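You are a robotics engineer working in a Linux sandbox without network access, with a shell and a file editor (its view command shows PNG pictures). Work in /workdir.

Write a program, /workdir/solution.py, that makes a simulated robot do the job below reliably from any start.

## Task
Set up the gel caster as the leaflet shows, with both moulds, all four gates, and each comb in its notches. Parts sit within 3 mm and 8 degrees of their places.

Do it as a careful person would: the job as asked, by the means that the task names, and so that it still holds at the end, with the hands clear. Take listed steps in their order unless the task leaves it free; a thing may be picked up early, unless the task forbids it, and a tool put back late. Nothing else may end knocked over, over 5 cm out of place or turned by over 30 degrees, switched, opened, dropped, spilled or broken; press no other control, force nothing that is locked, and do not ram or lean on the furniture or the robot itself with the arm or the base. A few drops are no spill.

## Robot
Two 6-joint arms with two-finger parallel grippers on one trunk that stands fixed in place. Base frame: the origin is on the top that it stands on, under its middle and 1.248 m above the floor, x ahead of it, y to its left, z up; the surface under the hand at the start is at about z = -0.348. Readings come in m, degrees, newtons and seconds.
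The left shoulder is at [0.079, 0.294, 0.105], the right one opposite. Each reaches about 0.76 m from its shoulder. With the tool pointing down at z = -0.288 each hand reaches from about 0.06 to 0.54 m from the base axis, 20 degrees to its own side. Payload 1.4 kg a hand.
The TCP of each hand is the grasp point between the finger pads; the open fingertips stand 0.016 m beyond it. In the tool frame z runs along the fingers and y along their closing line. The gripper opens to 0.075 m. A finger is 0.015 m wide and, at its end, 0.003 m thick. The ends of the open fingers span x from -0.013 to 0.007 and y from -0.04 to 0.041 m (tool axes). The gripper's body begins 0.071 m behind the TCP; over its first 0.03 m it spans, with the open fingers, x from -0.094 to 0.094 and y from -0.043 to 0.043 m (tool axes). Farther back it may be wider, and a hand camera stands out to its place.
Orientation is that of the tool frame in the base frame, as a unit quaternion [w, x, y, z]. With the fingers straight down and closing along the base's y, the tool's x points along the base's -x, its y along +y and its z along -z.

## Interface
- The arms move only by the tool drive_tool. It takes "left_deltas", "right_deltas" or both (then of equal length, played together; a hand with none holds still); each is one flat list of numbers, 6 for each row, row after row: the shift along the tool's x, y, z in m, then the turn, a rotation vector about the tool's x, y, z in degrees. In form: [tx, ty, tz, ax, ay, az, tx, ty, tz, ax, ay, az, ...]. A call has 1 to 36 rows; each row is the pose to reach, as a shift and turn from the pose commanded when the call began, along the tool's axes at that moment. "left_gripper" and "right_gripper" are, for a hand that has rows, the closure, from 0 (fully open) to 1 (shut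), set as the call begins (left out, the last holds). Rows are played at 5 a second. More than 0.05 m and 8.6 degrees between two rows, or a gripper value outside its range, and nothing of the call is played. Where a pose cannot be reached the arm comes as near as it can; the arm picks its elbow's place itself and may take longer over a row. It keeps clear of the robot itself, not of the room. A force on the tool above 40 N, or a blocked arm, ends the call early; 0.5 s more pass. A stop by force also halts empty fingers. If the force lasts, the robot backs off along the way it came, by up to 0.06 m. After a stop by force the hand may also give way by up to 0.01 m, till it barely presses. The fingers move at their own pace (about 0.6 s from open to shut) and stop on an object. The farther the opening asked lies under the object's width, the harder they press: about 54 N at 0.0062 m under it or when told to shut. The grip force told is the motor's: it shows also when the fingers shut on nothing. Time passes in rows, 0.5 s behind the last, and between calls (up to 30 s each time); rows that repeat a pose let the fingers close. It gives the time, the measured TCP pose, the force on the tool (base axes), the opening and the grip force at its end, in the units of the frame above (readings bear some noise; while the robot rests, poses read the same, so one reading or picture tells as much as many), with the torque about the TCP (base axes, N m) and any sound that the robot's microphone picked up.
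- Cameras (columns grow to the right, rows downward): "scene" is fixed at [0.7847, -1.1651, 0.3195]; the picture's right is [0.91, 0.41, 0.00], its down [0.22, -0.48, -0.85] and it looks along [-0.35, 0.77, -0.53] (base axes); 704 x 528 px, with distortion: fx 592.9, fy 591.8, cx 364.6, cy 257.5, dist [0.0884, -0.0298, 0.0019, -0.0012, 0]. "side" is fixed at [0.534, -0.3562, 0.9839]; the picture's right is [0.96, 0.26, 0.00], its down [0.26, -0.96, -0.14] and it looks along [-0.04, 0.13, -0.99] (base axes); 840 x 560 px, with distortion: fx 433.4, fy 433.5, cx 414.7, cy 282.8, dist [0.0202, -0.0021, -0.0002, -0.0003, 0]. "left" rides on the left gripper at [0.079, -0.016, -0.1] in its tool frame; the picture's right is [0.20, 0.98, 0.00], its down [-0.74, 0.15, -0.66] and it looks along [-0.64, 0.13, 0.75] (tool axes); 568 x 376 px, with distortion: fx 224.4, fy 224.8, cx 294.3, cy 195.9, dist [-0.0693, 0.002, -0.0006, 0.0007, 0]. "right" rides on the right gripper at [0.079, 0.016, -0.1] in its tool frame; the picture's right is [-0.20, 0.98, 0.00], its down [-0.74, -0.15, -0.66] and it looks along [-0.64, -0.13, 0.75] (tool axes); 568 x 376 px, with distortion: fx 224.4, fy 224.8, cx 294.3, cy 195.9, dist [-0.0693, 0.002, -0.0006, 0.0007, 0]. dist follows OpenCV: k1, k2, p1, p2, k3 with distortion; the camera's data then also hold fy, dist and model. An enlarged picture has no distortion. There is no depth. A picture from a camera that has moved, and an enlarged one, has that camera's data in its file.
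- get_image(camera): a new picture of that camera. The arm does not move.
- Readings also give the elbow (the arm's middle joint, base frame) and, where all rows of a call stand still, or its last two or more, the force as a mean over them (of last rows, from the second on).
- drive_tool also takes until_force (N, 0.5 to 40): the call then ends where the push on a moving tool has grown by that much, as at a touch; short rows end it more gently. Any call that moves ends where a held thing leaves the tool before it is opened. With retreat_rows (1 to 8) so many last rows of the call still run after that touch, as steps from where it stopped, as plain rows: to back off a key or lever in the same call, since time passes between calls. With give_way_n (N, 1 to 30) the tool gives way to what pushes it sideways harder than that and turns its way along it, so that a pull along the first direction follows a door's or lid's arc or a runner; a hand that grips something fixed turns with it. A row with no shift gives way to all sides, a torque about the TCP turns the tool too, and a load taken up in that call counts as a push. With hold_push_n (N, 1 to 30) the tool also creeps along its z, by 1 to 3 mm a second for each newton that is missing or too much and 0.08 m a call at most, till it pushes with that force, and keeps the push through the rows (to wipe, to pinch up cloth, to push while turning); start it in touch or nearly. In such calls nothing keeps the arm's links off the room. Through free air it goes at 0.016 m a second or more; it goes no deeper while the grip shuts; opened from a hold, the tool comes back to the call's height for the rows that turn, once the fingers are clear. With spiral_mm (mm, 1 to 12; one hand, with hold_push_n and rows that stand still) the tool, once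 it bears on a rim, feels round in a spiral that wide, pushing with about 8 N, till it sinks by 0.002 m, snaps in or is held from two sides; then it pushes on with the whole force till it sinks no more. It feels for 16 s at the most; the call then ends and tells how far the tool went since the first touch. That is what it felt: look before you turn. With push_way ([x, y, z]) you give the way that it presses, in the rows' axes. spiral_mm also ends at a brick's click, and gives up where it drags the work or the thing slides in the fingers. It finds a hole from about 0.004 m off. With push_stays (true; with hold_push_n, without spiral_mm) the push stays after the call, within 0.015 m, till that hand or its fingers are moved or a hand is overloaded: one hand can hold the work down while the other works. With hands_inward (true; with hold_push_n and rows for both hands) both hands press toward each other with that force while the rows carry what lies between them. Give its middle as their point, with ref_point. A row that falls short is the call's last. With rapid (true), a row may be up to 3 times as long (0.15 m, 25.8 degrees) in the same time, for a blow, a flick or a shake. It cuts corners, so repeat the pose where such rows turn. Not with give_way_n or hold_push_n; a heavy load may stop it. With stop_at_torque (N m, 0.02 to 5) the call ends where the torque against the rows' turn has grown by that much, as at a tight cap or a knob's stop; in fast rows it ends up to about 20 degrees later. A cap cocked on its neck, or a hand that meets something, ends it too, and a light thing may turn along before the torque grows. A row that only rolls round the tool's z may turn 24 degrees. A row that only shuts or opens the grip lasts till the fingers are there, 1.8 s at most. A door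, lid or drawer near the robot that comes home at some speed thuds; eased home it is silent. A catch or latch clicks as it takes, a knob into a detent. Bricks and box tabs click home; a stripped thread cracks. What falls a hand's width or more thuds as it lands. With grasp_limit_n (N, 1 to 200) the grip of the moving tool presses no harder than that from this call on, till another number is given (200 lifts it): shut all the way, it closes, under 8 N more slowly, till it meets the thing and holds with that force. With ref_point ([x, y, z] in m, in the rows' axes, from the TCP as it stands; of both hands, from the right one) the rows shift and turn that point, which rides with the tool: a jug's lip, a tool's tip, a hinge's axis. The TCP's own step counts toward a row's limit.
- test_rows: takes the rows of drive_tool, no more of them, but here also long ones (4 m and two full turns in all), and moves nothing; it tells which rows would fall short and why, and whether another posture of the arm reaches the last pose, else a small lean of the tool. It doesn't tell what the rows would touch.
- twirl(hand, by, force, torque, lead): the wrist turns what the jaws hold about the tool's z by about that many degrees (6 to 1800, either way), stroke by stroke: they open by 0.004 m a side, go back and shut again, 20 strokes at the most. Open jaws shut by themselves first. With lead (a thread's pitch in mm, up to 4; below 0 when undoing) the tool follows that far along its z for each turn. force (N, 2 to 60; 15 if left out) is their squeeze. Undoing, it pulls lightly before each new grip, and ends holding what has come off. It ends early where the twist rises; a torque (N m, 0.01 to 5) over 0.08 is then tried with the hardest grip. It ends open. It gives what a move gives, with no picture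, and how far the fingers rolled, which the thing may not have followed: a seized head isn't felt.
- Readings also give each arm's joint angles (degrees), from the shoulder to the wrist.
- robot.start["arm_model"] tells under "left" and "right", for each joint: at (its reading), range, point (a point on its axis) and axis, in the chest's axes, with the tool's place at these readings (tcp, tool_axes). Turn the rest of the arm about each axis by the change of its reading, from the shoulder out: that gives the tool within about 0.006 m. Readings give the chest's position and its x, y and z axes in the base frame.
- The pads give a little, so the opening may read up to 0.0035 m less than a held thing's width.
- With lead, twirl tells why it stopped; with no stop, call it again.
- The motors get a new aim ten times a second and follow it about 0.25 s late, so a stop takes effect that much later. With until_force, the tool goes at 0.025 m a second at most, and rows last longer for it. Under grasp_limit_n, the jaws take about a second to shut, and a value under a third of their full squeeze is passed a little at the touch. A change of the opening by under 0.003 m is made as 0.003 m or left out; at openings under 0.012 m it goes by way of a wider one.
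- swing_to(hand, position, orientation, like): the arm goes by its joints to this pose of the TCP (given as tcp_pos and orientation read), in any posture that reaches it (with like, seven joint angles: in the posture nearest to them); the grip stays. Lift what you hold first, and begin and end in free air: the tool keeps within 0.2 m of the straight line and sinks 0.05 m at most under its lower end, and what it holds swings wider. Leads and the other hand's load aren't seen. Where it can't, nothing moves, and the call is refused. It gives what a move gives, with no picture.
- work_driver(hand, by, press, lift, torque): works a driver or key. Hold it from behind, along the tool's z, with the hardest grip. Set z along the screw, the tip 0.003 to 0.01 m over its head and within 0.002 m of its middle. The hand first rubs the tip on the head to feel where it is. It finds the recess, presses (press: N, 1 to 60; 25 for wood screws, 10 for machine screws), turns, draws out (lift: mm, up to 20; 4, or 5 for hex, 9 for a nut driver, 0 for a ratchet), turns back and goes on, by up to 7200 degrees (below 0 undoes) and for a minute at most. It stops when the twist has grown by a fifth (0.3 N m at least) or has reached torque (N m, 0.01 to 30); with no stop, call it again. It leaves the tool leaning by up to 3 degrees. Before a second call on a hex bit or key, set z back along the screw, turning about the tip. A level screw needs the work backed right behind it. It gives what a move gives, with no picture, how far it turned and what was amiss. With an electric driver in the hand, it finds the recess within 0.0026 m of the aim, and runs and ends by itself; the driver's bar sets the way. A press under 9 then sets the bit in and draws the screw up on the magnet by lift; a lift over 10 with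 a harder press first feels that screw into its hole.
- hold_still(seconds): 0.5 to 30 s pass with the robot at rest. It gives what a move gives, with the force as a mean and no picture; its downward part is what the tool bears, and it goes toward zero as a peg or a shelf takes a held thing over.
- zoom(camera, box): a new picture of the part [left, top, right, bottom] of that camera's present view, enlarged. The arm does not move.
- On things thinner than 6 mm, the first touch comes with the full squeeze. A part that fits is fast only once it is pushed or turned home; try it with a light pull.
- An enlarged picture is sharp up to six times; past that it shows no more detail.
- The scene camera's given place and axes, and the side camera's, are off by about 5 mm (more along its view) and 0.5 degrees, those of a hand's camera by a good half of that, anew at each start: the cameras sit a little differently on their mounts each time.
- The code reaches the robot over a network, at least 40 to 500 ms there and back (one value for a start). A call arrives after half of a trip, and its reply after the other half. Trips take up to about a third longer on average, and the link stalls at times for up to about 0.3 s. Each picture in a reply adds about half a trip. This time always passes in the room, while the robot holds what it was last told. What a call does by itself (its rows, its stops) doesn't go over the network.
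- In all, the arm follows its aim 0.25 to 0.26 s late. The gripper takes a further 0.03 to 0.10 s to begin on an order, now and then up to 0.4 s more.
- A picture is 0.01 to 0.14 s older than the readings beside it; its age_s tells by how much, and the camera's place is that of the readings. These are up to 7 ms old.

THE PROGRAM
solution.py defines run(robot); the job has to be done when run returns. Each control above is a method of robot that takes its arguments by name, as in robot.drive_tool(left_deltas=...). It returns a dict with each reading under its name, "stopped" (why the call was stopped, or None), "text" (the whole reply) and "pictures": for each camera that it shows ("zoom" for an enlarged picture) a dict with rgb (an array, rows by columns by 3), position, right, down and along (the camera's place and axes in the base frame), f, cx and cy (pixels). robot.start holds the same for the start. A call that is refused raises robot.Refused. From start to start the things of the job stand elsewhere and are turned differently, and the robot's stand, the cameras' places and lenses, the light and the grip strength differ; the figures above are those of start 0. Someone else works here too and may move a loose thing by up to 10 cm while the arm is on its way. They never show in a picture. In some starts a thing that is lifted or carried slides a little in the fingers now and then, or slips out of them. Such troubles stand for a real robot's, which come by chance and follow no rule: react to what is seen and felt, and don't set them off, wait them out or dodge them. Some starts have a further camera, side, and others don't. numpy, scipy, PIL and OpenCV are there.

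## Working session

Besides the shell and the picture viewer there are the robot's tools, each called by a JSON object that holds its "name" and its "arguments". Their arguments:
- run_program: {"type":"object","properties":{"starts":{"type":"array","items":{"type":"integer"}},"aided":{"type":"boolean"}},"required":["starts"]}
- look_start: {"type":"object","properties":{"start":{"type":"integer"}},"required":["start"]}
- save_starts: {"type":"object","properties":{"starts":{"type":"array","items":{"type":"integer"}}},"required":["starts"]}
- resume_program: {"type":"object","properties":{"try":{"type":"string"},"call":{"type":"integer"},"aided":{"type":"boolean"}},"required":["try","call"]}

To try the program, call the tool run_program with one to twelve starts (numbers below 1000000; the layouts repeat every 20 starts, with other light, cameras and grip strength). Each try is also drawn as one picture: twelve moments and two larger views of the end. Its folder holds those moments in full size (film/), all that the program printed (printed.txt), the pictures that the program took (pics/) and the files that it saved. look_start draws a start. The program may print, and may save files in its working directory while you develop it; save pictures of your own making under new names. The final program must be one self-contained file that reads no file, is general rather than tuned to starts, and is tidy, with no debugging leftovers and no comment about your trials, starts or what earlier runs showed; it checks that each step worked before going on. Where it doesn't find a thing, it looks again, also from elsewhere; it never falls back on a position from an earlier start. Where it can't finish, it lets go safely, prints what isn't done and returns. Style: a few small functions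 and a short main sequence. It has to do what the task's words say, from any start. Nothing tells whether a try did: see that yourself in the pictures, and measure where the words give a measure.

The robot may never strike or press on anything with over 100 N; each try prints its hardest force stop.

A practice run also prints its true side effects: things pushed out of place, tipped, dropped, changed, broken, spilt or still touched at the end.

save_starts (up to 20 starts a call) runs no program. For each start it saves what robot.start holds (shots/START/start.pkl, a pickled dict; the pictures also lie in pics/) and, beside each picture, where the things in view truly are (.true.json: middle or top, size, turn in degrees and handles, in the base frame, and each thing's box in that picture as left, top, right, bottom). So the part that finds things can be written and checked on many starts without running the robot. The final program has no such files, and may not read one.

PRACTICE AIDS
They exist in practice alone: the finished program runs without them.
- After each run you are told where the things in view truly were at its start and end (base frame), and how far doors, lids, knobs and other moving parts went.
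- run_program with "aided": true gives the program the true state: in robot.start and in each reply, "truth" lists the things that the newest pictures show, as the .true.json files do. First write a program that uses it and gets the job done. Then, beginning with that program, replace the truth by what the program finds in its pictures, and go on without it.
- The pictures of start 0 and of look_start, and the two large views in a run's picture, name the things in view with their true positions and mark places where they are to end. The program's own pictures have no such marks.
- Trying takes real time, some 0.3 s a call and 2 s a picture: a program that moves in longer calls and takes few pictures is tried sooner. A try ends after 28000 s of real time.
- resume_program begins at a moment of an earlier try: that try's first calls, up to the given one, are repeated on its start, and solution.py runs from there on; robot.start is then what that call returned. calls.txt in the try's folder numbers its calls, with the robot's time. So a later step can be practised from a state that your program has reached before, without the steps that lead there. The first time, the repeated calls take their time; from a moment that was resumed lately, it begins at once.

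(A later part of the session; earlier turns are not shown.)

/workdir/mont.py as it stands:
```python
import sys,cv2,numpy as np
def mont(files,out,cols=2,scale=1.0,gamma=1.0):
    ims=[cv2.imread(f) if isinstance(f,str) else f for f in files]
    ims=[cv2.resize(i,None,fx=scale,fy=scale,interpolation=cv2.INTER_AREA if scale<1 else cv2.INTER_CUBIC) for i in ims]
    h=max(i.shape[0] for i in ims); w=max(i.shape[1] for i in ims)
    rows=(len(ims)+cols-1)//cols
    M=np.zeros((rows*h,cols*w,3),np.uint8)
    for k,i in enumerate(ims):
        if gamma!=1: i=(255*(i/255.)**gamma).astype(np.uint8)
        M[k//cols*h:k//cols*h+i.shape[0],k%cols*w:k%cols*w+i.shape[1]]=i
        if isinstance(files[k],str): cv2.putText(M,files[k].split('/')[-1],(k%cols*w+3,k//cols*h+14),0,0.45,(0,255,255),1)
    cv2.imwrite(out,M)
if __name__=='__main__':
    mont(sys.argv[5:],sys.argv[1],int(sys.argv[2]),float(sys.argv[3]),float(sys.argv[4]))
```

{"name": "run_program", "arguments": {"starts": [700,702,704,706,709,711]}}

```text
start 700: the program ran to its end; ended at 1036 s after 472 calls; force stops 1, the hardest at 42 N; side effects: none; picture: runs/040_start700/film.png
truly, at the start (base frame, m): gel mould middle [0.353, -0.155, -0.329], turned 90.0 degrees; casting gate middle [0.409, -0.28, -0.316], turned 90.0 degrees; coarse comb middle [0.409, 0.36, -0.315], turned 90.0 degrees; casting gate middle [0.365, -0.28, -0.316], turned 90.0 degrees; fine comb middle [0.365, 0.36, -0.315], turned 90.0 degrees; gel mould middle [0.353, 0.235, -0.329], turned 90.0 degrees; casting gate middle [0.321, -0.28, -0.316], turned 90.0 degrees; fine comb middle [0.277, 0.36, -0.315], turned 90.0 degrees; casting gate middle [0.277, -0.28, -0.316], turned 90.0 degrees; coarse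 comb middle [0.321, 0.36, -0.315], turned 90.0 degrees; foil cap middle [0.035, -0.225, -0.182], turned -85.0 degrees
truly, at the end (base frame, m): gel mould middle [0.359, -0.018, -0.296], turned 96.0 degrees; casting gate middle [0.407, -0.015, -0.31], turned 90.0 degrees; coarse comb middle [0.409, 0.36, -0.315], turned 90.0 degrees; casting gate middle [0.3, 0.096, -0.31], turned 90.0 degrees; fine comb middle [0.326, -0.018, -0.292], turned 99.0 degrees; gel mould middle [0.353, 0.096, -0.315], turned 90.0 degrees; casting gate middle [0.407, 0.096, -0.31], turned 90.0 degrees; fine comb middle [0.277, 0.36, -0.315], turned 90.0 degrees; casting gate middle [0.299, -0.015, -0.31], turned -90.0 degrees; coarse comb middle [0.321, 0.36, -0.315], turned 90.0 degrees; foil cap middle [0.035, -0.225, -0.182], turned -85.0 degrees; comb holder middle [0.343, 0.36, -0.328], turned 90.0 degrees; remote control middle [-0.02, -0.515, 0.01], turned -98.0 degrees; gate holder middle [0.346, -0.28, -0.334], turned 90.0 degrees
truly, parts that move: film box flap turns from 0 (shut) to 120 (open) degrees: 16 at the start, 16 to 16 on the way, 16 at the end
INJECT gate # 120
 F1 7.4/7 L39 plan 30 r edges [-205   26    0] [-0.0, 1.0, 0.1]
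 PASSED # 177
INJECT fine comb # 312
 F2 5.7/7 L110 plan 43 l edges [ -8 -21  36] [0.5, 0.9, -0.0]
 PASSED # 363
GAVE UP the combs keep going astray F 2 L 143
Stopped: the combs keep going astray.
Not in place: coarse comb, fine comb, fine comb, coarse comb
notes ['#38 stopped in row 5 (right hand): the held thing left the t', '#125 find gate', '#317 find fine comb', 'refined caster 0.64>0.78', '#365 find caster', '#374 find caster', '#384 find caster', '#393 find caster']
looks 145 min score 0.43 median 0.76 real 1762 cpu 454

start 702: the program ran to its end; ended at 1220 s after 641 calls; force stops 0; side effects: none; picture: runs/040_start702/film.png
truly, at the start (base frame, m): gel mould middle [0.353, -0.105, -0.329], turned 90.0 degrees; casting gate middle [0.409, -0.23, -0.316], turned 90.0 degrees; coarse comb middle [0.409, 0.41, -0.315], turned 90.0 degrees; casting gate middle [0.365, -0.23, -0.316], turned 90.0 degrees; fine comb middle [0.365, 0.41, -0.315], turned 90.0 degrees; gel mould middle [0.353, 0.285, -0.329], turned 90.0 degrees; casting gate middle [0.321, -0.23, -0.316], turned 90.0 degrees; fine comb middle [0.277, 0.41, -0.315], turned 90.0 degrees; casting gate middle [0.277, -0.23, -0.316], turned 90.0 degrees; coarse comb middle [0.321, 0.41, -0.315], turned 90.0 degrees; foil cap middle [0.035, -0.175, -0.182], turned -85.0 degrees
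truly, at the end (base frame, m): gel mould middle [0.354, 0.034, -0.315], turned 90.0 degrees; casting gate middle [0.407, 0.146, -0.31], turned 90.0 degrees; coarse comb middle [0.322, 0.034, -0.302], turned -90.0 degrees; casting gate middle [0.407, 0.034, -0.31], turned 90.0 degrees; fine comb middle [0.354, 0.034, -0.302], turned 90.0 degrees; gel mould middle [0.353, 0.146, -0.315], turned 90.0 degrees; casting gate middle [0.3, 0.146, -0.31], turned 90.0 degrees; fine comb middle [0.321, 0.148, -0.302], turned 90.0 degrees; casting gate middle [0.3, 0.034, -0.31], turned 90.0 degrees; coarse comb middle [0.353, 0.147, -0.302], turned 90.0 degrees; remote control power key middle [-0.001, -0.456, 0.021], slid to -0.0 (shut 0.0, open 0.001); foil cap middle [0.035, -0.175, -0.182], turned -85.0 degrees; remote control mode key middle [-0.002, -0.468, 0.021], slid to -0.0 (shut 0.0, open 0.001); remote control up key middle [-0.018, -0.453, 0.021], slid to -0.0 (shut 0.0, open 0.001); remote control fan key middle [-0.004, -0.479, 0.021], slid to -0.0 (shut 0.0, open 0.001); remote control swing key middle [-0.02, -0.465, 0.021], slid to -0.0 (shut 0.0, open 0.001)
truly, parts that move: remote control power key slides from 0 (shut) to 1 (open) mm: -0 at the start, -0 to -0 on the way, -0 at the end; remote control mode key slides from 0 (shut) to 1 (open) mm: -0 at the start, -0 to -0 on the way, -0 at the end; remote control up key slides from 0 (shut) to 1 (open) mm: -0 at the start, -0 to -0 on the way, -0 at the end; remote control fan key slides from 0 (shut) to 1 (open) mm: -0 at the start, -0 to -0 on the way, -0 at the end; remote control swing key slides from 0 (shut) to 1 (open) mm: -0 at the start, -0 to -0 on the way, -0 at the end; film box flap turns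 from 0 (shut) to 120 (open) degrees: 16 at the start, 16 to 16 on the way, 16 at the end
INJECT gate # 209
 F1 7.8/7 L73 plan 30 l edges [-147   88    1] [0.0, 1.0, 0.0]
 PASSED # 311
INJECT coarse comb # 376
 F2 6.2/7 L135 plan 31 l edges [-47  39  49] [-0.1, 1.0, 0.1]
 PASSED # 421
INJECT coarse comb # 480
 F3 4.1/7 L175 plan 69 l under [256   0  27] [-0.5, 0.1, -0.9]
 F4 6.2/7 L184 plan 73 l edges [263  -6  18] [-0.5, 0.9, -0.1]
 PASSED # 553
The gel caster is set up.
notes ['#214 find gate', 'refined caster 0.65>0.69', '#381 find coarse comb', '#485 find coarse comb', '#504 find coarse comb', 'refined comb rack 0.56>0.64', 'refined comb rack 0.57>0.65']
looks 236 min score 0.00 median 0.74 real 1899 cpu 444

start 704: the program ran to its end; ended at 809 s after 390 calls; force stops 1, the hardest at 46 N; side effects: none; picture: runs/040_start704/film.png
truly, at the start (base frame, m): gel mould middle [0.297, 0.105, 0.019], turned -90.0 degrees; casting gate middle [0.241, 0.23, 0.032], turned -90.0 degrees; coarse comb middle [0.241, -0.41, 0.033], turned -90.0 degrees; casting gate middle [0.285, 0.23, 0.032], turned -90.0 degrees; fine comb middle [0.285, -0.41, 0.033], turned -90.0 degrees; gel mould middle [0.297, -0.285, 0.019], turned -90.0 degrees; casting gate middle [0.329, 0.23, 0.032], turned -90.0 degrees; fine comb middle [0.373, -0.41, 0.033], turned -90.0 degrees; casting gate middle [0.373, 0.23, 0.032], turned -90.0 degrees; coarse comb middle [0.329, -0.41, 0.033], turned -90.0 degrees; gate holder middle [0.307, 0.23, 0.014], turned -90.0 degrees; comb holder middle [0.307, -0.41, 0.02], turned -90.0 degrees; gel caster middle [0.288, -0.09, 0.023], turned -90.0 degrees; gel kit tray middle [0.307, -0.09, 0.006], turned -90.0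 degrees; leaflet middle [0.26, 0.607, 0.133], turned -68.0 degrees; foil cap middle [0.615, 0.175, 0.166], turned 95.0 degrees
truly, at the end (base frame, m): gel mould middle [0.298, -0.034, 0.033], turned -90.0 degrees; casting gate middle [0.243, -0.145, 0.038], turned -90.0 degrees; coarse comb middle [0.242, -0.41, 0.033], turned -90.0 degrees; casting gate middle [0.244, -0.033, 0.038], turned -90.0 degrees; fine comb middle [0.286, -0.41, 0.033], turned -90.0 degrees; gel mould middle [0.297, -0.147, 0.033], turned -90.0 degrees; casting gate middle [0.351, -0.035, 0.038], turned -90.0 degrees; fine comb middle [0.374, -0.41, 0.033], turned -90.0 degrees; casting gate middle [0.351, -0.147, 0.038], turned -90.0 degrees; coarse comb middle [0.304, -0.158, 0.043], turned -82.0 degrees; comb holder middle [0.308, -0.41, 0.02], turned -90.0 degrees; gate holder middle [0.313, 0.23, 0.014], turned -90.0 degrees; foil cap middle [0.615, 0.175, 0.166], turned 95.0 degrees; conical flask middle [0.615, 0.175, 0.088], turned 95.0 degrees; gel caster middle [0.288, -0.09, 0.023], turned -90.0 degrees; gel kit tray middle [0.307, -0.09, 0.006], turned -90.0 degrees
truly, parts that move: film box flap turns from 0 (shut) to 120 (open) degrees: 16 at the start, 16 to 16 on the way, 16 at the end
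INJECT gate # 118
 F1 6.8/7 L36 plan 41 l edges [-147   -8    0] [0.0, 1.0, 0.2]
 PASSED # 177
INJECT coarse comb # 331
 F2 6.8/7 L113 plan 72 r edges [66 24 40] [-0.5, 0.9, -0.1]
 F3 6.6/7 L128 plan 69 l edges [66 15 39] [-0.5, 0.9, -0.0]
GAVE UP a coarse comb has fallen and is nowhere to be seen F 4 L 135
Stopped: a coarse comb has fallen and is nowhere to be seen.
Not in place: coarse comb, fine comb, fine comb, coarse comb
notes ['#123 find gate', '#336 find coarse comb', '#361 stopped in row 5 (right hand): the held thing left the ', '#361 find coarse comb', '#386 stopped in row 3 (left hand): the force on the tool pas', '#386 find coarse comb', '#387 stops so far: 1, the hardest at 46 N', '#388 stops so far: 1, the hardest at 46 N']
looks 135 min score 0.63 median 0.76 real 1333 cpu 395

start 706: the program ran to its end; ended at 945 s after 426 calls; force stops 1, the hardest at 40 N; side effects: none; picture: runs/040_start706/film.png
truly, at the start (base frame, m): gel mould middle [0.353, -0.255, -0.329], turned 90.0 degrees; casting gate middle [0.409, -0.38, -0.316], turned 90.0 degrees; coarse comb middle [0.409, 0.26, -0.315], turned 90.0 degrees; casting gate middle [0.365, -0.38, -0.316], turned 90.0 degrees; fine comb middle [0.365, 0.26, -0.315], turned 90.0 degrees; gel mould middle [0.353, 0.135, -0.329], turned 90.0 degrees; casting gate middle [0.321, -0.38, -0.316], turned 90.0 degrees; fine comb middle [0.277, 0.26, -0.315], turned 90.0 degrees; casting gate middle [0.277, -0.38, -0.316], turned 90.0 degrees; coarse comb middle [0.321, 0.26, -0.315], turned 90.0 degrees; foil cap middle [0.035, -0.325, -0.182], turned -85.0 degrees
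truly, at the end (base frame, m): gel mould middle [0.353, -0.116, -0.315], turned 90.0 degrees; casting gate middle [0.407, -0.117, -0.31], turned 90.0 degrees; coarse comb middle [0.408, 0.26, -0.315], turned 90.0 degrees; casting gate middle [0.406, -0.005, -0.31], turned 90.0 degrees; fine comb middle [0.364, 0.26, -0.315], turned 90.0 degrees; gel mould middle [0.353, -0.003, -0.315], turned 90.0 degrees; casting gate middle [0.3, -0.003, -0.31], turned 90.0 degrees; fine comb middle [0.333, -0.006, -0.297], turned 69.0 degrees; casting gate middle [0.3, -0.117, -0.31], turned 90.0 degrees; coarse comb middle [0.32, 0.26, -0.315], turned 90.0 degrees; foil cap middle [0.035, -0.325, -0.182], turned -85.0 degrees; remote control middle [-0.02, -0.615, 0.01], turned -98.0 degrees; comb holder middle [0.342, 0.26, -0.328], turned 90.0 degrees; gate holder middle [0.341, -0.38, -0.334], turned 90.0 degrees
truly, parts that move: film box flap turns from 0 (shut) to 120 (open) degrees: 16 at the start, 16 to 16 on the way, 16 at the end
INJECT gate # 176
 F1 4.9/7 L63 plan 4 r faces [-192   71   17] [0.0, 0.0, 1.0]
INJECT fine comb # 279
 F2 5.7/7 L102 plan 4 r faces [52 17 57] [0.0, 0.0, 1.0]
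GAVE UP the fine comb does not go in F 2 L 163
Stopped: the fine comb does not go in.
Not in place: coarse comb, fine comb, fine comb, coarse comb
notes ['#181 find gate', '#284 find fine comb', '#308 stopped in row 1 (right hand): the force on the tool pa', '#309 stops so far: 1, the hardest at 40 N', '#310 stops so far: 1, the hardest at 40 N', '#311 stops so far: 1, the hardest at 40 N', '#313 stops so far: 1, the hardest at 40 N', '#315 stops so far: 1, the hardest at 40 N']
looks 163 min score 0.00 median 0.76 real 1327 cpu 316

start 709: the program ran to its end; ended at 1896 s after 787 calls; force stops 1, the hardest at 45 N; side effects: none; picture: runs/040_start709/film.png
truly, at the start (base frame, m): gel mould middle [0.297, 0.205, 0.019], turned -90.0 degrees; casting gate middle [0.241, 0.33, 0.032], turned -90.0 degrees; coarse comb middle [0.241, -0.31, 0.033], turned -90.0 degrees; casting gate middle [0.285, 0.33, 0.032], turned -90.0 degrees; fine comb middle [0.285, -0.31, 0.033], turned -90.0 degrees; gel mould middle [0.297, -0.185, 0.019], turned -90.0 degrees; casting gate middle [0.329, 0.33, 0.032], turned -90.0 degrees; fine comb middle [0.373, -0.31, 0.033], turned -90.0 degrees; casting gate middle [0.373, 0.33, 0.032], turned -90.0 degrees; coarse comb middle [0.329, -0.31, 0.033], turned -90.0 degrees; comb holder middle [0.307, -0.31, 0.02], turned -90.0 degrees; gate holder middle [0.307, 0.33, 0.014], turned -90.0 degrees; foil cap middle [0.615, 0.275, 0.166], turned 95.0 degrees; gel caster middle [0.288, 0.01, 0.023], turned -90.0 degrees; gel kit tray middle [0.307, 0.01, 0.006], turned -90.0 degrees; conical flask middle [0.615, 0.275, 0.088], turned 95.0 degrees
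truly, at the end (base frame, m): gel mould middle [0.297, 0.068, 0.033], turned -89.0 degrees; casting gate middle [0.245, -0.046, 0.038], turned 91.0 degrees; coarse comb middle [0.299, -0.043, 0.046], turned -90.0 degrees; casting gate middle [0.244, 0.068, 0.038], turned -89.0 degrees; fine comb middle [0.291, -0.309, 0.033], turned -90.0 degrees; gel mould middle [0.299, -0.044, 0.033], turned -89.0 degrees; casting gate middle [0.351, 0.069, 0.038], turned -89.0 degrees; fine comb middle [0.298, 0.071, 0.046], turned -89.0 degrees; casting gate middle [0.352, -0.043, 0.038], turned -89.0 degrees; coarse comb middle [0.329, 0.068, 0.046], turned -89.0 degrees; comb holder middle [0.312, -0.309, 0.02], turned -90.0 degrees; gate holder middle [0.312, 0.331, 0.014], turned -90.0 degrees; foil cap middle [0.615, 0.275, 0.166], turned 95.0 degrees; conical flask middle [0.615, 0.275, 0.088], turned 95.0 degrees; gel caster middle [0.289, 0.011, 0.023], turned -89.0 degrees; gel kit tray middle [0.307, 0.011, 0.006], turned -90.0 degrees
truly, parts that move: film box flap turns from 0 (shut) to 120 (open) degrees: 16 at the start, 16 to 16 on the way, 16 at the end; rear unit fourth drawer slides from 0 (shut) to 300 (open) mm: 0 at the start, 0 to 0 on the way, 0 at the end
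INJECT gate # 131
 F1 7.2/7 L45 plan 40 l edges [-178   10    0] [0.0, 1.0, 0.1]
 PASSED # 203
INJECT fine comb # 324
 F2 6.8/7 L116 plan 40 r edges [148  76   4] [0.0, 1.0, 0.0]
 PASSED # 375
INJECT coarse comb # 409
 F3 5.6/7 L147 plan 57 r edges [122   5  27] [-0.5, 0.8, 0.3]
 F4 5.6/7 L173 plan 63 r edges [116  -9  27] [-0.5, 0.8, 0.3]
 F5 5.9/7 L192 plan 84 r edges [114   1  26] [-0.5, 0.8, 0.5]
 F6 6.3/7 L211 plan 57 r edges [120   9  14] [-0.2, 0.9, 0.3]
 F7 6.3/7 L222 plan 59 r edges [121   9  14] [-0.2, 0.9, 0.3]
 F8 6.3/7 L240 plan 66 r edges [119   6  14] [-0.2, 0.9, 0.3]
 F9 6.4/7 L261 plan 85 r edges [120   8  12] [-0.1, 0.9, 0.3]
 F10 6.2/7 L284 plan 98 r edges [122   9  12] [-0.1, 0.9, 0.3]
 PASSED # 768
GAVE UP the combs keep going astray F 10 L 311
Stopped: the combs keep going astray.
Not in place: fine comb
notes ['#136 find gate', '#329 find fine comb', '#414 find coarse comb', 'refined caster 0.61>0.70', 'refined caster 0.64>0.70', '#476 find coarse comb', 'refined caster 0.61>0.68', '#505 find coarse comb']
looks 311 min score -0.01 median 0.71 real 3008 cpu 1065

start 711: the program ran to its end; ended at 1547 s after 646 calls; force stops 0; side effects: none; picture: runs/040_start711/film.png
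truly, at the start (base frame, m): gel mould middle [0.403, -0.155, -0.329], turned 90.0 degrees; casting gate middle [0.459, -0.28, -0.316], turned 90.0 degrees; coarse comb middle [0.459, 0.36, -0.315], turned 90.0 degrees; casting gate middle [0.415, -0.28, -0.316], turned 90.0 degrees; fine comb middle [0.415, 0.36, -0.315], turned 90.0 degrees; gel mould middle [0.403, 0.235, -0.329], turned 90.0 degrees; casting gate middle [0.371, -0.28, -0.316], turned 90.0 degrees; fine comb middle [0.327, 0.36, -0.315], turned 90.0 degrees; casting gate middle [0.327, -0.28, -0.316], turned 90.0 degrees; coarse comb middle [0.371, 0.36, -0.315], turned 90.0 degrees; foil cap middle [0.085, -0.225, -0.182], turned -85.0 degrees
truly, at the end (base frame, m): gel mould middle [0.404, -0.017, -0.315], turned 90.0 degrees; casting gate middle [0.457, 0.097, -0.31], turned 90.0 degrees; coarse comb middle [0.403, 0.096, -0.302], turned 90.0 degrees; casting gate middle [0.35, -0.017, -0.31], turned -90.0 degrees; fine comb middle [0.371, 0.097, -0.302], turned 91.0 degrees; gel mould middle [0.403, 0.096, -0.315], turned 90.0 degrees; casting gate middle [0.457, -0.016, -0.31], turned 90.0 degrees; fine comb middle [0.384, 0.093, -0.294], turned 90.0 degrees; casting gate middle [0.35, 0.096, -0.31], turned 90.0 degrees; coarse comb middle [0.372, -0.017, -0.302], turned 90.0 degrees; foil cap middle [0.085, -0.225, -0.182], turned -85.0 degrees; remote control middle [0.03, -0.515, 0.01], turned -98.0 degrees; gate holder middle [0.396, -0.28, -0.334], turned 90.0 degrees; comb holder middle [0.388, 0.36, -0.328], turned 90.0 degrees
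truly, parts that move: rear unit fourth drawer slides from 0 (shut) to 300 (open) mm: 0 at the start, 0 to 0 on the way, 0 at the end; film box flap turns from 0 (shut) to 120 (open) degrees: 16 at the start, 16 to 16 on the way, 16 at the end
INJECT gate # 271
 F1 7.5/7 L98 plan 30 r edges [-187   30    0] [-0.1, 1.0, 0.1]
 PASSED # 322
INJECT fine comb # 389
 F2 5.5/7 L142 plan 36 l faces [-4 -7 65] [-0.8, 0.0, 0.6]
 F3 5.8/7 L158 plan 56 l faces [-4 -8 65] [-0.8, 0.0, 0.6]
INJECT fine comb # 516
 F4 2.2/7 L201 plan 55 l under [53 18 57] [-0.0, 0.0, -1.0]
 F5 1.8/7 L210 plan 75 r under [53 17 54] [-0.0, 0.0, -1.0]
 F6 1.8/5 L219 plan 8 l faces [55 26 70] [0.1, 0.3, 0.9]
 F7 1.8/7 L234 plan 75 l under [53 17 53] [-0.1, 0.0, -1.0]
 F8 2.0/7 L243 plan 72 l under [53 17 56] [-0.0, 0.1, -1.0]
 F9 2.5/7 L254 plan 86 l under [53 18 56] [0.1, 0.0, -1.0]
GAVE UP the combs keep going astray F 10 L 263
Stopped: the combs keep going astray.
Not in place: fine comb
notes ['#41 stopped in row 6 (right hand): the held thing left the t', '#276 find gate', 'refined caster 0.65>0.71', '#394 find fine comb', 'refined caster 0.48>0.62', 'refined caster 0.60>0.75', 'refined caster 0.46>0.63', '#421 find fine comb']
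looks 263 min score 0.37 median 0.74 real 2457 cpu 932
```

```bash
cd /workdir && cp main_v9.py solution.py && cd runs && sed -n '/ F2 5.7/,/PASSED # 363/p' 040_start700/log.txt | grep -v "caster sc\|redness" | cut -c1-170 | head -22; echo; sed -n '/ F2 5.7/,/#311 t/p' 040_start706/log.txt | grep -v "redness" | cut -c1-170 | head -32; python ../mont.py /workdir/v/a.png 3 0.6 1 040_start700/L112.jpg 040_start700/L118.jpg 040_start700/L130.jpg 040_start706/L104.jpg 040_start706/L108.jpg 040_start706/L112.jpg
```

```text
 F2 5.7/7 L110 plan 43 l edges [ -8 -21  36] [0.5, 0.9, -0.0]
PICK left fine comb [373.1 26.5 -306.0] lean -0
TAKE left fine comb
   #332 t620 l rows 2 d [0.0 -0.0 0.0 0.0 0.0 -0.0] F [0.5 -1.6 -1.2] w 46.3 g 0  
   #333 t622 l rows 9 d [-39.6 34.7 63.3 5.6 -25.6 20.5] F [-0.3 -0.6 1.1] w 46.3 g 0  
 L112 #334 l fine comb sc 0.80 corr [-8.1 2.9 3.1] base [375.2 29.0 9.0] hand [-0.9 -1.4 -55.7 4.8 0.9 -0.8]
   #335 t627 l rows 9 d [2.3 4.6 29.3 -4.8 -0.9 0.8] F [-1.2 0.5 0.7] w 46.3 g 0  
 L114 #336 l fine comb sc 0.79 corr [-7.8 3.2 3.1] base [373.6 26.5 7.9] hand [1.0 4.6 -25.6 -0.5 -0.8 0.7]
   #337 t630 l rows 8 d [-1.0 -4.6 -0.3 0.5 0.8 -0.7] F [-0.8 0.9 1.9] w 46.3 g 0  
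 L116 #338 l fine comb sc 0.80 corr [-7.9 3.1 3.0] base [373.4 26.2 8.0] hand [-0.9 0.4 -26.0 -0.4 -0.5 0.2]
   #339 t633 l rows 6 d [2.8 0.1 25.9 0.4 0.5 -0.2] F [0.9 -0.2 1.1] w 46.3 g 0  
 L118 #340 l fine comb sc 0.78 corr [-7.9 3.1 3.0] base [375.2 27.8 7.8] hand [-4.8 -2.5 0.5 -2.1 -0.3 -1.1]
   #341 t635 l rows 8 d [4.7 2.7 -0.9 2.1 0.3 1.1] F [-0.4 0.7 1.6] w 46.3 g 0  
    refined 0.64 -> 0.78
 L120 #342 l fine comb sc 0.78 corr [-7.3 2.9 3.4] base [370.0 28.1 6.6] hand [2.8 -0.3 -1.0 -2.7 -3.0 5.5]
   #343 t640 l rows 9 d [-2.6 0.5 1.3 2.7 3.0 -5.5] F [-1.5 1.1 2.0] w 46.3 g 0  
 L122 #344 l fine comb sc 0.79 corr [-6.7 2.8 3.6] base [370.6 27.9 7.6] hand [-0.5 0.1 0.1 1.5 1.2 -0.2]
   #345 t643 l rows 8 d [0.5 -0.1 -0.1 -1.5 -1.2 0.2] F [-1.0 1.5 1.4] w 46.3 g 0  
 L124 #346 l fine comb sc 0.79 corr [-6.9 2.8 3.5] base [367.0 27.8 8.2] hand [-2.1 -0.4 0.2 0.7 -1.1 1.7]
   #347 t650 l rows 2 d [0.0 0.0 0.0 -0.0 -0.0 -0.0] F [-1.5 2.0 5.3] w 28.0 g 16  
   #348 t651 l rows 5 d [-16.2 -1.6 -25.2 0.0 0.0 0.0] F [0.1 -0.3 -2.7] w 27.9 g 16  
   #349 t652 l rows 3 d [-11.6 -1.1 -18.1 -0.0 -0.0 0.0] F [0.5 -0.1 -1.7] w 27.7 g 16  

 F2 5.7/7 L102 plan 4 r faces [52 17 57] [0.0, 0.0, 1.0]
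PICK right fine comb [323.8 -8.0 -298.8] lean -10
   #299 t685 l rows 3 d [-41.6 1.2 2.2 -0.0 0.0 0.0] F [-2.2 2.5 0.8] w 23.2 g 0  
   #300 t689 l rows 19 d [-12.9 349.2 -271.3 -0.9 4.5 -0.3] F [-1.8 -0.4 -0.7] w 23.2 g 0  
TAKE right fine comb
   #301 t691 r rows 2 d [0.0 0.0 0.0 0.0 -0.0 0.0] F [-2.5 1.3 -1.2] w 23.4 g 0  
   #302 t696 r rows 21 d [2.6 369.8 309.1 -6.5 -8.4 -79.4] F [-1.2 -1.1 0.7] w 23.4 g 0  
 L103 #303 r caster sc 0.76 corr [2.0 2.3 0.6] base [353.3 -57.6 90.7] hand [8.2 10.0 -60.9 -0.9 0.1 -2.8]
 L104 #303 r fine comb sc 0.79 corr [2.0 2.3 0.6] base [335.5 -4.7 -104.2] hand [8.5 10.6 -60.5 -0.3 0.2 -3.0]
   #304 t702 r rows 9 d [-9.3 -10.6 34.3 0.3 -0.2 3.0] F [-1.0 -1.6 2.6] w 23.4 g 0  
 L105 #305 r caster sc 0.77 corr [1.8 2.4 0.8] base [353.1 -58.0 90.5] hand [-1.8 1.2 -25.2 -0.8 -0.3 -1.1]
 L106 #305 r fine comb sc 0.80 corr [1.8 2.4 0.8] base [335.3 -5.6 -104.3] hand [-1.7 0.8 -24.5 -1.1 -0.8 -1.0]
   #306 t705 r rows 6 d [1.2 -0.7 24.6 1.1 0.8 1.0] F [-1.0 -2.3 2.1] w 23.4 g 0  
 L107 #307 r caster sc 0.76 corr [1.6 2.4 0.8] base [352.8 -57.7 90.5] hand [0.5 -0.2 0.2 0.0 -0.0 0.0]
 L108 #307 r fine comb sc 0.80 corr [1.6 2.4 0.8] base [334.7 -5.7 -104.4] hand [0.2 -0.3 0.4 0.2 -0.4 -0.1]
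   #308 t708 r rows 2 d [-0.0 0.0 0.0 0.0 0.0 -0.0] F [-0.3 0.3 1.1] w 5.2 g 0 stopped in row 1 (right hand): the force on the tool passed its limit at 40 N (the readings
   #309 t710 r rows 5 d [-4.1 -1.0 -29.7 -0.0 -0.0 -0.0] F [1.8 1.4 -1.7] w 5.2 g 0  stops so far: 1, the hardest at 40 N
PLACE right [-56.0 0.0 36.0]
   #310 t711 r rows 3 d [-2.6 -0.7 -18.2 -0.0 -0.0 0.0] F [0.4 0.9 -1.1] w 5.2 g 0  stops so far: 1, the hardest at 40 N
   #311 t714 r rows 6 d [100.5 -42.4 -12.1 -4.7 -3.0 -14.2] F [-0.2 -0.1 -0.8] w 5.2 g 0  stops so far: 1, the hardest at 40 N
```

View /workdir/v/a.png

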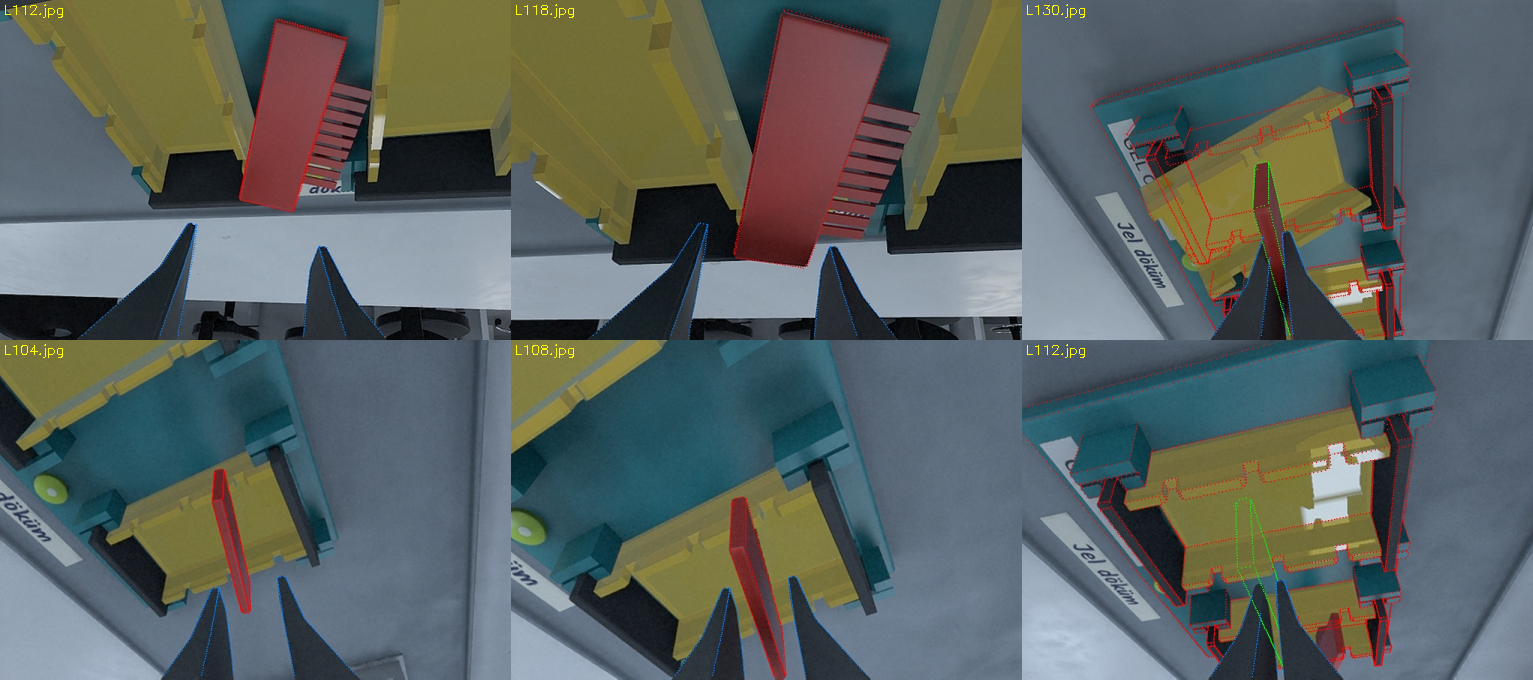

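```bash
cd /workdir/runs && sed -n '/#349 t/,/#353 t/p' 040_start700/log.txt | cut -c1-170; sed -n '/#356 t/,/#361 t/p;/#383 t/,/#386 t/p' 040_start704/log.txt | grep -v "caster sc\|redness" | cut -c1-170;  sed -n '/ F3 5.6/,/FIND/p' 040_start709/log.txt | grep -v "caster sc\|redness\|refined" | cut -c1-150 | sed -n '12,48p'; python ../mont.py /workdir/v/a.png 3 0.6 1 040_start700/L124.jpg 040_start700/L125.jpg 040_start704/L121.jpg 040_start704/L134.jpg 040_start709/L157.jpg 040_start709/L162.jpg
```

```text
   #349 t652 l rows 3 d [-11.6 -1.1 -18.1 -0.0 -0.0 0.0] F [0.5 -0.1 -1.7] w 27.7 g 16  
   #350 t656 l rows 15 d [-35.5 -5.7 -100.6 37.7 8.6 -47.7] F [0.3 -0.5 -1.1] w 27.7 g 17  
TAKE right fine comb
   #351 t657 r rows 2 d [0.0 0.0 0.0 -0.0 0.0 -0.0] F [0.6 -0.4 -1.5] w 23.2 g 0  
   #352 t660 r rows 14 d [-29.2 244.7 171.8 -38.8 -1.9 -18.8] F [-1.7 -1.0 0.4] w 23.2 g 0  
 L125 #353 r fine comb sc 0.70 corr [17.0 -0.2 3.0] base [329.7 7.7 26.0] hand [2.7 3.0 -74.1 0.9 -1.7 7.2]
    redness 2.74 fine comb
   #354 t664 r rows 10 d [0.4 -1.4 48.2 -0.9 1.7 -7.2] F [-0.8 -0.1 1.1] w 23.2 g 0  
 L126 #355 r fine comb sc 0.75 corr [16.4 -0.0 3.5] base [334.3 8.5 25.8] hand [4.7 4.3 -25.8 -1.6 0.3 0.0]
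   #356 t666 r rows 9 d [-4.5 -4.5 -0.0 1.6 -0.3 -0.0] F [-0.4 -0.8 1.7] w 23.2 g 0  
 L127 #357 r fine comb sc 0.76 corr [16.6 -0.2 3.4] base [334.4 8.3 25.8] hand [-0.3 0.2 -25.7 -0.1 -0.1 -0.0]
   #358 t668 r rows 6 d [1.5 0.3 25.6 0.1 0.1 0.0] F [-1.1 -0.7 1.4] w 23.2 g 0  
 L128 #359 r fine comb sc 0.78 corr [15.6 0.1 3.9] base [336.7 8.3 25.5] hand [2.6 0.1 0.8 -0.3 0.8 -0.2]
   #360 t671 r rows 2 d [0.0 0.0 0.0 -0.0 -0.0 -0.0] F [0.5 -0.4 0.6] w 4.3 g 33  
   #361 t672 l rows 2 d [0.0 0.0 -0.0 -0.0 -0.0 -0.0] F [-0.6 0.4 -0.3] w 45.8 g 0  
   #362 t675 l rows 8 d [0.0 -0.0 -70.0 -0.0 0.0 0.0] F [0.2 -0.5 -2.4] w 45.8 g 0  
   #363 t678 l rows 15 d [-89.7 4.7 -317.7 -53.8 12.2 20.1] F [-0.5 0.9 -0.6] w 45.8 g 0  
 PASSED # 363
PLACE right [-56.0 0.0 36.0]
   #364 t682 r rows 17 d [14.0 -78.4 51.3 23.6 22.9 -63.2] F [-0.6 -1.3 0.9] w 4.3 g 33  
 L129 #365 r caster sc 0.57 corr [0.0 0.0 0.0] base [347.7 22.3 90.9]
FIND caster
   #366 t694 r rows 21 d [-69.0 8.8 -61.6 7.5 -1.0 89.4] F [0.6 -0.6 0.9] w 4.3 g 33  
 C6 side caster False sc 0.46 vote 0.57 guess  got 
 C7 right caster True sc 0.76 vote 0.54 guess  got 
PLACE right [-56.0 0.0 36.0]
   #373 t718 r rows 22 d [-12.6 -52.2 63.7 -7.9 4.8 -92.6] F [-0.6 -1.0 0.5] w 4.3 g 33  
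 L130 #374 r caster sc 0.58 corr [0.2 2.7 -2.5] base [354.9 34.1 94.4]
FIND caster
   #375 t730 r rows 22 d [-68.0 17.8 -58.6 7.2 -0.5 92.6] F [-0.4 -0.4 0.5] w 4.3 g 33  
 C8 side caster True sc 0.55 vote 0.54 guess  got 
PLACE right [-56.0 0.0 36.0]
   #381 t749 r rows 21 d [-8.4 -63.4 64.0 -6.6 0.4 -88.7] F [-1.5 -1.2 0.7] w 4.3 g 33  
 L131 #382 r caster sc 0.58 corr [-0.3 2.7 -2.6] base [354.8 35.2 94.4]
    held 0.80 [-2.2 7.2 58.1 -0.9 0.7 -5.1] slid [-0.1 0.2 -0.4 -0.3 0.1 0.0]
   #383 t759 r rows 9 d [-2.0 -9.0 29.4 -1.3 -0.7 -5.0] F [-1.3 -1.4 1.1] w 4.3 g 34  
 L132 #384 r caster sc 0.53 corr [-0.3 2.7 -2.6] base [354.8 35.2 94.4]
FIND caster
   #385 t762 r rows 3 d [-1.2 1.6 -25.9 0.0 -0.0 0.0] F [0.7 1.5 -0.1] w 4.3 g 34  
   #386 t768 r rows 23 d [-68.1 17.8 -65.7 8.9 -0.3 94.6] F [2.1 2.7 -0.3] w 4.3 g 33  
 C9 side caster True sc 0.57 vote 0.54 guess  got 
PLACE right [-56.0 0.0 36.0]
   #392 t787 r rows 22 d [-6.5 -62.9 68.9 -7.8 0.6 -89.8] F [-1.9 -1.1 0.9] w 4.3 g 34  
 L133 #393 r caster sc 0.58 corr [-0.3 2.7 -2.6] base [349.2 33.5 90.2]
FIND caster
   #394 t799 r rows 21 d [-65.9 13.6 -57.9 6.9 -0.8 88.9] F [-0.4 -0.6 -0.4] w 4.3 g 34  
 C10 side caster True sc 0.54 vote 0.53 guess  got 
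PLACE right [-56.0 0.0 36.0]
   #400 t820 r rows 21 d [-10.6 -61.9 63.3 -6.7 0.6 -88.7] F [-1.6 -1.0 1.2] w 4.3 g 33  
 L134 #401 r caster sc 0.58 corr [-0.2 2.7 -2.7] base [355.0 35.1 94.3]
    held 0.80 [-2.4 5.2 58.3 -0.5 0.5 -5.2] slid [-0.1 0.2 -0.4 -0.3 0.1 0.0]
   #402 t829 r rows 9 d [-2.1 -7.1 29.7 -0.9 -0.5 -5.1] F [-1.7 -1.8 1.7] w 4.3 g 33  
 L135 #403 r caster sc 0.52 corr [-0.2 2.7 -2.7] base [355.0 35.1 94.3]
FIND caster
   #404 t833 r rows 3 d [-1.1 1.7 -25.7 0.0 -0.0 -0.0] F [1.4 1.1 -0.3] w 4.3 g 33  
   #405 t838 r rows 23 d [-67.2 17.5 -64.5 8.9 -0.5 94.8] F [1.4 0.3 -0.7] w 4.3 g 33  
 C11 side caster True sc 0.56 vote 0.54 guess  got 
PLACE right [-56.0 0.0 36.0]
   #411 t855 r rows 22 d [-7.5 -62.2 67.6 -8.0 1.0 -89.8] F [0.3 -0.5 1.2] w 4.3 g 34  
 L136 #412 r caster sc 0.58 corr [-0.2 2.7 -2.7] base [350.8 33.1 90.2]
FIND caster
   #413 t865 r rows 21 d [-64.3 15.2 -59.0 7.0 -1.0 88.7] F [1.2 2.0 0.6] w 4.3 g 33  
 C12 right caster True sc 0.79 vote 0.54 guess  got 
PLACE right [-56.0 0.0 36.0]
   #419 t882 r rows 22 d [-20.3 -60.6 62.7 -7.3 0.5 -93.1] F [-2.7 -1.7 1.3] w 4.3 g 33  
 L137 #420 r caster sc 0.57 corr [-1.5 2.5 -2.7] base [355.9 34.0 94.5]
FIND caster
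   #421 t893 r rows 22 d [-67.4 20.6 -57.9 7.1 -0.8 93.3] F [2.5 1.9 -0.2] w 4.3 g 33  
 C13 right caster True sc 0.79 vote 0.54 guess  got 
PLACE right [-56.0 0.0 36.0]
   #427 t907 r rows 22 d [-19.1 -60.9 65.1 -7.4 0.8 -93.3] F [-1.3 -1.4 1.7] w 4.3 g 33  
 L138 #428 r caster sc 0.58 corr [-1.4 2.5 -2.7] base [355.9 33.9 94.7]
FIND caster
   #429 t917 r rows 22 d [-66.1 21.7 -56.8 7.2 -0.5 93.0] F [2.4 2.3 -0.1] w 4.3 g 33  
 C14 right caster True sc 0.79 vote 0.54 guess  got 
PLACE right [-56.0 0.0 36.0]
   #435 t931 r rows 22 d [-19.1 -59.9 62.8 -7.4 0.5 -93.0] F [-1.6 -1.5 2.1] w 4.3 g 34  
 L139 #436 r caster sc 0.57 corr [-1.4 2.3 -2.8] base [355.9 33.9 94.6]
FIND caster
   #437 t942 r rows 22 d [-66.4 20.2 -58.6 7.3 -1.1 93.2] F [-0.7 -2.3 1.3] w 4.3 g 33  
 C15 side caster True sc 0.53 vote 0.54 guess  got 
PLACE right [-56.0 0.0 36.0]
   #443 t956 r rows 21 d [-7.5 -61.7 66.2 -6.9 1.1 -88.9] F [0.0 0.2 1.3] w 4.1 g 32  
 L140 #444 r caster sc 0.58 corr [-0.5 2.6 -2.6] base [355.1 35.1 94.3]
    held 0.81 [-2.4 8.1 52.4 0.1 3.0 -5.2] slid [-0.9 0.2 -6.8 -0.3 2.7 0.1]
   #445 t964 r rows 9 d [-0.9 -9.8 23.9 -0.6 -3.0 -5.2] F [-1.0 -2.1 1.1] w 4.1 g 32  
 L141 #446 r caster sc 0.53 corr [-0.5 2.6 -2.6] base [355.1 35.1 94.3]
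FIND caster
   #447 t968 r rows 3 d [-1.9 1.2 -19.8 0.0 -0.0 0.0] F [2.0 1.5 0.3] w 4.1 g 32  
   #448 t973 r rows 23 d [-68.0 17.8 -63.0 10.9 1.8 94.7] F [0.5 -0.4 -0.8] w 4.1 g 32  
 C16 side caster True sc 0.54 vote 0.54 guess  got 
PLACE right [-56.0 0.0 36.0]
   #454 t988 r rows 21 d [-7.1 -56.4 66.1 -9.8 -1.5 -89.4] F [-1.7 -0.6 1.3] w 4.1 g 32  
 L142 #455 r caster sc 0.59 corr [-0.0 2.8 -2.6] base [355.6 35.5 94.1]
    held 0.81 [2.2 8.7 54.6 -0.3 0.4 -5.2] slid [-0.9 0.2 -7.0 -0.3 2.9 0.1]
   #456 t996 r rows 9 d [3.4 -10.9 25.5 -1.0 -0.3 -5.1] F [-1.0 -0.5 0.9] w 4.1 g 32  
 L143 #457 r caster sc 0.53 corr [-0.0 2.8 -2.6] base [355.6 35.5 94.1]
FIND caster
   #458 t999 r rows 3 d [-1.8 1.2 -19.4 -0.0 0.0 0.0] F [2.0 2.1 -0.6] w 4.1 g 32  
   #459 t1004 r rows 23 d [-70.6 19.0 -62.3 11.2 1.7 94.2] F [0.5 -0.1 0.0] w 4.1 g 32  
 C17 left caster True sc 0.74 vote 0.62 guess  got 
GAVE UP the combs keep going astray F 2 L 143
   #465 t1018 r rows 22 d [-8.6 -73.5 71.2 -10.0 -1.8 -89.7] F [0.2 0.2 1.7] w 4.1 g 32  
 L144 #466 r caster sc 0.56 corr [-0.0 2.8 -2.6] base [359.0 59.9 90.6]
   #467 t1024 r rows 8 d [0.5 1.4 21.5 -0.5 -0.7 -1.2] F [-1.7 -0.4 15.3] w 4.1 g 32  
 L145 #468 r caster sc 0.43 corr [-0.0 2.8 -2.6] base [359.0 59.9 90.6]
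   #469 t1029 r rows 8 d [1.0 -4.0 13.8 1.2 -0.1 0.5] F [-2.2 2.3 31.8] w 4.3 g 33  
   #470 t1030 r rows 8 d [4.5 -6.3 26.0 1.4 0.5 -0.8] F [0.5 2.3 8.5] w 4.3 g 33 stopped in row 4 (right hand): the force on the tool passed its limit at 42 N (the readin
   #471 t1031 r rows 2 d [0.0 0.0 0.0 0.0 0.0 -0.0] F [-0.2 0.7 0.5] w 23.2 g 0  stops so far: 1, the hardest at 42 N
   #472 t1036 r rows 21 d [191.0 53.9 -366.5 8.1 4.2 89.5] F [-1.1 -1.2 0.3] w 23.2 g 0  stops so far: 1, the hardest at 42 N
notes ['#38 stopped in row 5 (right hand): the held thing left the t', '#125 find gate', '#317 find fine comb', 'refined caster 0.64>0.78', '#365 find caster', '#374 find
looks 145 min score 0.43 median 0.76 real 1762 cpu 454
   #356 t698 r rows 6 d [0.9 4.1 27.5 -1.2 0.6 0.1] F [0.4 -0.2 1.6] w 46.2 g 0  
 L119 #357 r coarse comb sc 0.74 corr [5.4 1.2 -3.4] base [308.6 -164.8 57.9] hand [0.6 1.3 -0.2 -1.0 -2.4 0.2]
   #358 t701 r rows 8 d [-0.6 -1.3 0.3 1.0 2.4 -0.2] F [-0.1 0.4 0.1] w 46.2 g 0  
 L121 #359 r coarse comb sc 0.75 corr [5.2 1.2 -3.5] base [308.1 -164.0 58.2] hand [-1.2 -1.0 0.1 0.4 0.7 -0.6]
   #360 t704 r rows 2 d [-0.0 0.0 0.0 -0.0 -0.0 0.0] F [-1.3 -1.3 -0.2] w 27.0 g 16  
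   #361 t706 r rows 5 d [-5.8 5.4 -28.9 0.0 -0.0 0.0] F [1.1 0.6 -0.4] w 18.5 g 0 stopped in row 5 (right hand): the held thing left the tool; the commanded pose is now t
 L155 #437 r coarse comb sc 0.68 corr [1.5 0.2 -1.6] base [312.0 -105.4 -125.2] hand [1.2 2.5 -5.6 1.2 0.7 0.2]
   #438 t886 r rows 2 d [-0.0 -0.0 0.0 -0.0 -0.0 0.0] F [-2.2 -10.4 23.2] w 27.3 g 16  
   #439 t888 r rows 5 d [-15.0 8.8 -24.4 0.0 0.0 -0.0] F [1.2 0.0 0.0] w 27.3 g 16  
   #440 t890 r rows 4 d [-20.8 9.0 -31.6 0.0 0.0 -0.0] F [0.0 0.2 -0.4] w 27.3 g 16  
   #441 t894 r rows 15 d [-82.7 26.1 6.0 -5.6 -26.1 55.6] F [-0.5 -0.4 -0.3] w 27.3 g 16  
TAKE left coarse comb
   #442 t896 l rows 2 d [0.0 0.0 0.0 0.0 -0.0 -0.0] F [-1.1 0.2 -1.6] w 23.2 g 0  
   #443 t899 l rows 13 d [12.7 -280.1 -25.9 40.9 -28.4 20.2] F [0.7 -1.5 1.0] w 23.2 g 0  
 L156 #444 l coarse comb sc 0.64 corr [0.2 3.1 1.2] base [331.5 -8.7 151.3] hand [-1.6 11.7 -57.2 -0.8 5.9 3.7]
   #445 t902 l rows 9 d [-1.2 -10.7 31.5 0.8 -5.9 -3.7] F [0.4 -0.5 0.8] w 23.2 g 0  
 L157 #446 l coarse comb sc 0.55 corr [0.2 3.1 1.2] base [331.5 -8.7 151.3] hand [0.0 -3.3 -28.8 0.7 0.3 0.2]
   #447 t905 l rows 6 d [-1.4 -1.8 -39.9 -0.0 0.0 0.0] F [-0.8 -0.8 -1.2] w 23.2 g 0  
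   #448 t906 r rows 2 d [-1.8 3.2 1.0 -0.7 -0.7 0.1] F [0.8 0.5 -0.2] w 27.3 g 16  
TAKE left coarse comb
   #449 t907 l rows 2 d [-0.0 0.0 -0.0 0.0 0.0 -0.0] F [0.8 0.0 -1.3] w 23.2 g 0  
   #450 t908 l rows 3 d [-2.0 8.7 2.7 0.0 6.2 5.0] F [-1.6 0.9 -2.4] w 23.2 g 0  
 L158 #451 l coarse comb sc 0.70 corr [2.0 -0.8 -2.9] base [323.9 -1.7 149.1] hand [-10.2 3.9 -56.2 2.6 -1.0 4.2]
   #452 t912 l rows 9 d [9.3 -3.1 30.6 -2.6 1.0 -4.2] F [0.9 0.2 2.0] w 23.2 g 0  
 L159 #453 l coarse comb sc 0.67 corr [4.5 0.6 -2.5] base [321.9 -3.3 148.8] hand [1.8 -0.6 -30.7 -0.7 2.0 0.5]
   #454 t914 l rows 8 d [-2.1 0.6 4.5 0.7 -2.0 -0.5] F [-0.2 0.5 1.6] w 23.2 g 0  
 L160 #455 l coarse comb sc 0.67 corr [6.9 0.9 -2.5] base [325.0 -5.6 148.8] hand [0.8 -1.0 -29.8 -0.7 0.3 0.2]
   #456 t917 l rows 6 d [-1.8 1.2 29.8 0.7 -0.3 -0.2] F [0.8 0.5 1.8] w 23.2 g 0  
 L161 #457 l coarse comb sc 0.31 corr [6.9 0.9 -2.5] base [325.0 -5.6 148.8] hand [1.4 0.7 1.2 -0.1 0.1 0.1]
   #458 t919 l rows 6 d [1.0 -0.7 -40.0 -0.0 0.0 0.0] F [0.3 -1.9 -1.0] w 23.2 g 0  
   #459 t920 r rows 2 d [-0.4 0.6 0.3 -0.2 -0.2 -0.0] F [-0.6 -1.2 0.3] w 27.3 g 16  
TAKE left coarse comb
   #460 t922 l rows 2 d [0.0 0.0 0.0 0.0 0.0 -0.0] F [-0.4 -0.7 -1.2] w 23.2 g 0  
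   #461 t923 l rows 3 d [-8.8 1.2 -28.0 0.8 1.1 5.1] F [-1.3 -0.4 -2.1] w 23.2 g 0  
 L162 #462 l coarse comb sc 0.68 corr [0.9 -1.2 -3.8] base [322.6 1.8 148.9] hand [-9.8 4.3 -52.6 2.4 -1.6 4.2]
   #463 t926 l rows 9 d [8.9 -3.7 27.0 -2.4 1.6 -4.2] F [-1.5 1.1 -0.2] w 23.2 g 0  
 L163 #464 l coarse comb sc 0.67 corr [4.8 0.9 -3.0] base [322.5 -1.5 148.6] hand [1.9 -1.8 -34.6 -1.4 2.2 0.5]
   #465 t929 l rows 8 d [-2.5 1.6 8.5 1.4 -2.2 -0.5] F [0.9 0.6 1.3] w 23.2 g 0  
 L164 #466 l coarse comb sc 0.68 corr [8.1 1.1 -3.2] base [326.3 -4.0 148.3] hand [1.0 -0.4 -30.7 -0.4 -0.2 0.4]
   #467 t932 l rows 8 d [-1.1 0.4 4.7 0.4 0.2 -0.4] F [1.0 0.7 0.9] w 23.2 g 0  
 L165 #468 l coarse comb sc 0.67 corr [9.7 1.4 -2.8] base [328.8 -6.3 148.3] hand [1.7 -0.6 -29.5 -0.3 0.4 -0.5]
   #469 t934 l rows 6 d [-2.7 1.1 29.4 0.3 -0.4 0.5] F [-0.9 0.4 0.6] w 23.2 g 0  
 L166 #470 l coarse comb sc 0.43 corr [9.7 1.4 -2.8] base [328.8 -6.3 148.3] hand [0.8 -0.7 -0.6 0.2 0.1 -0.3]
```

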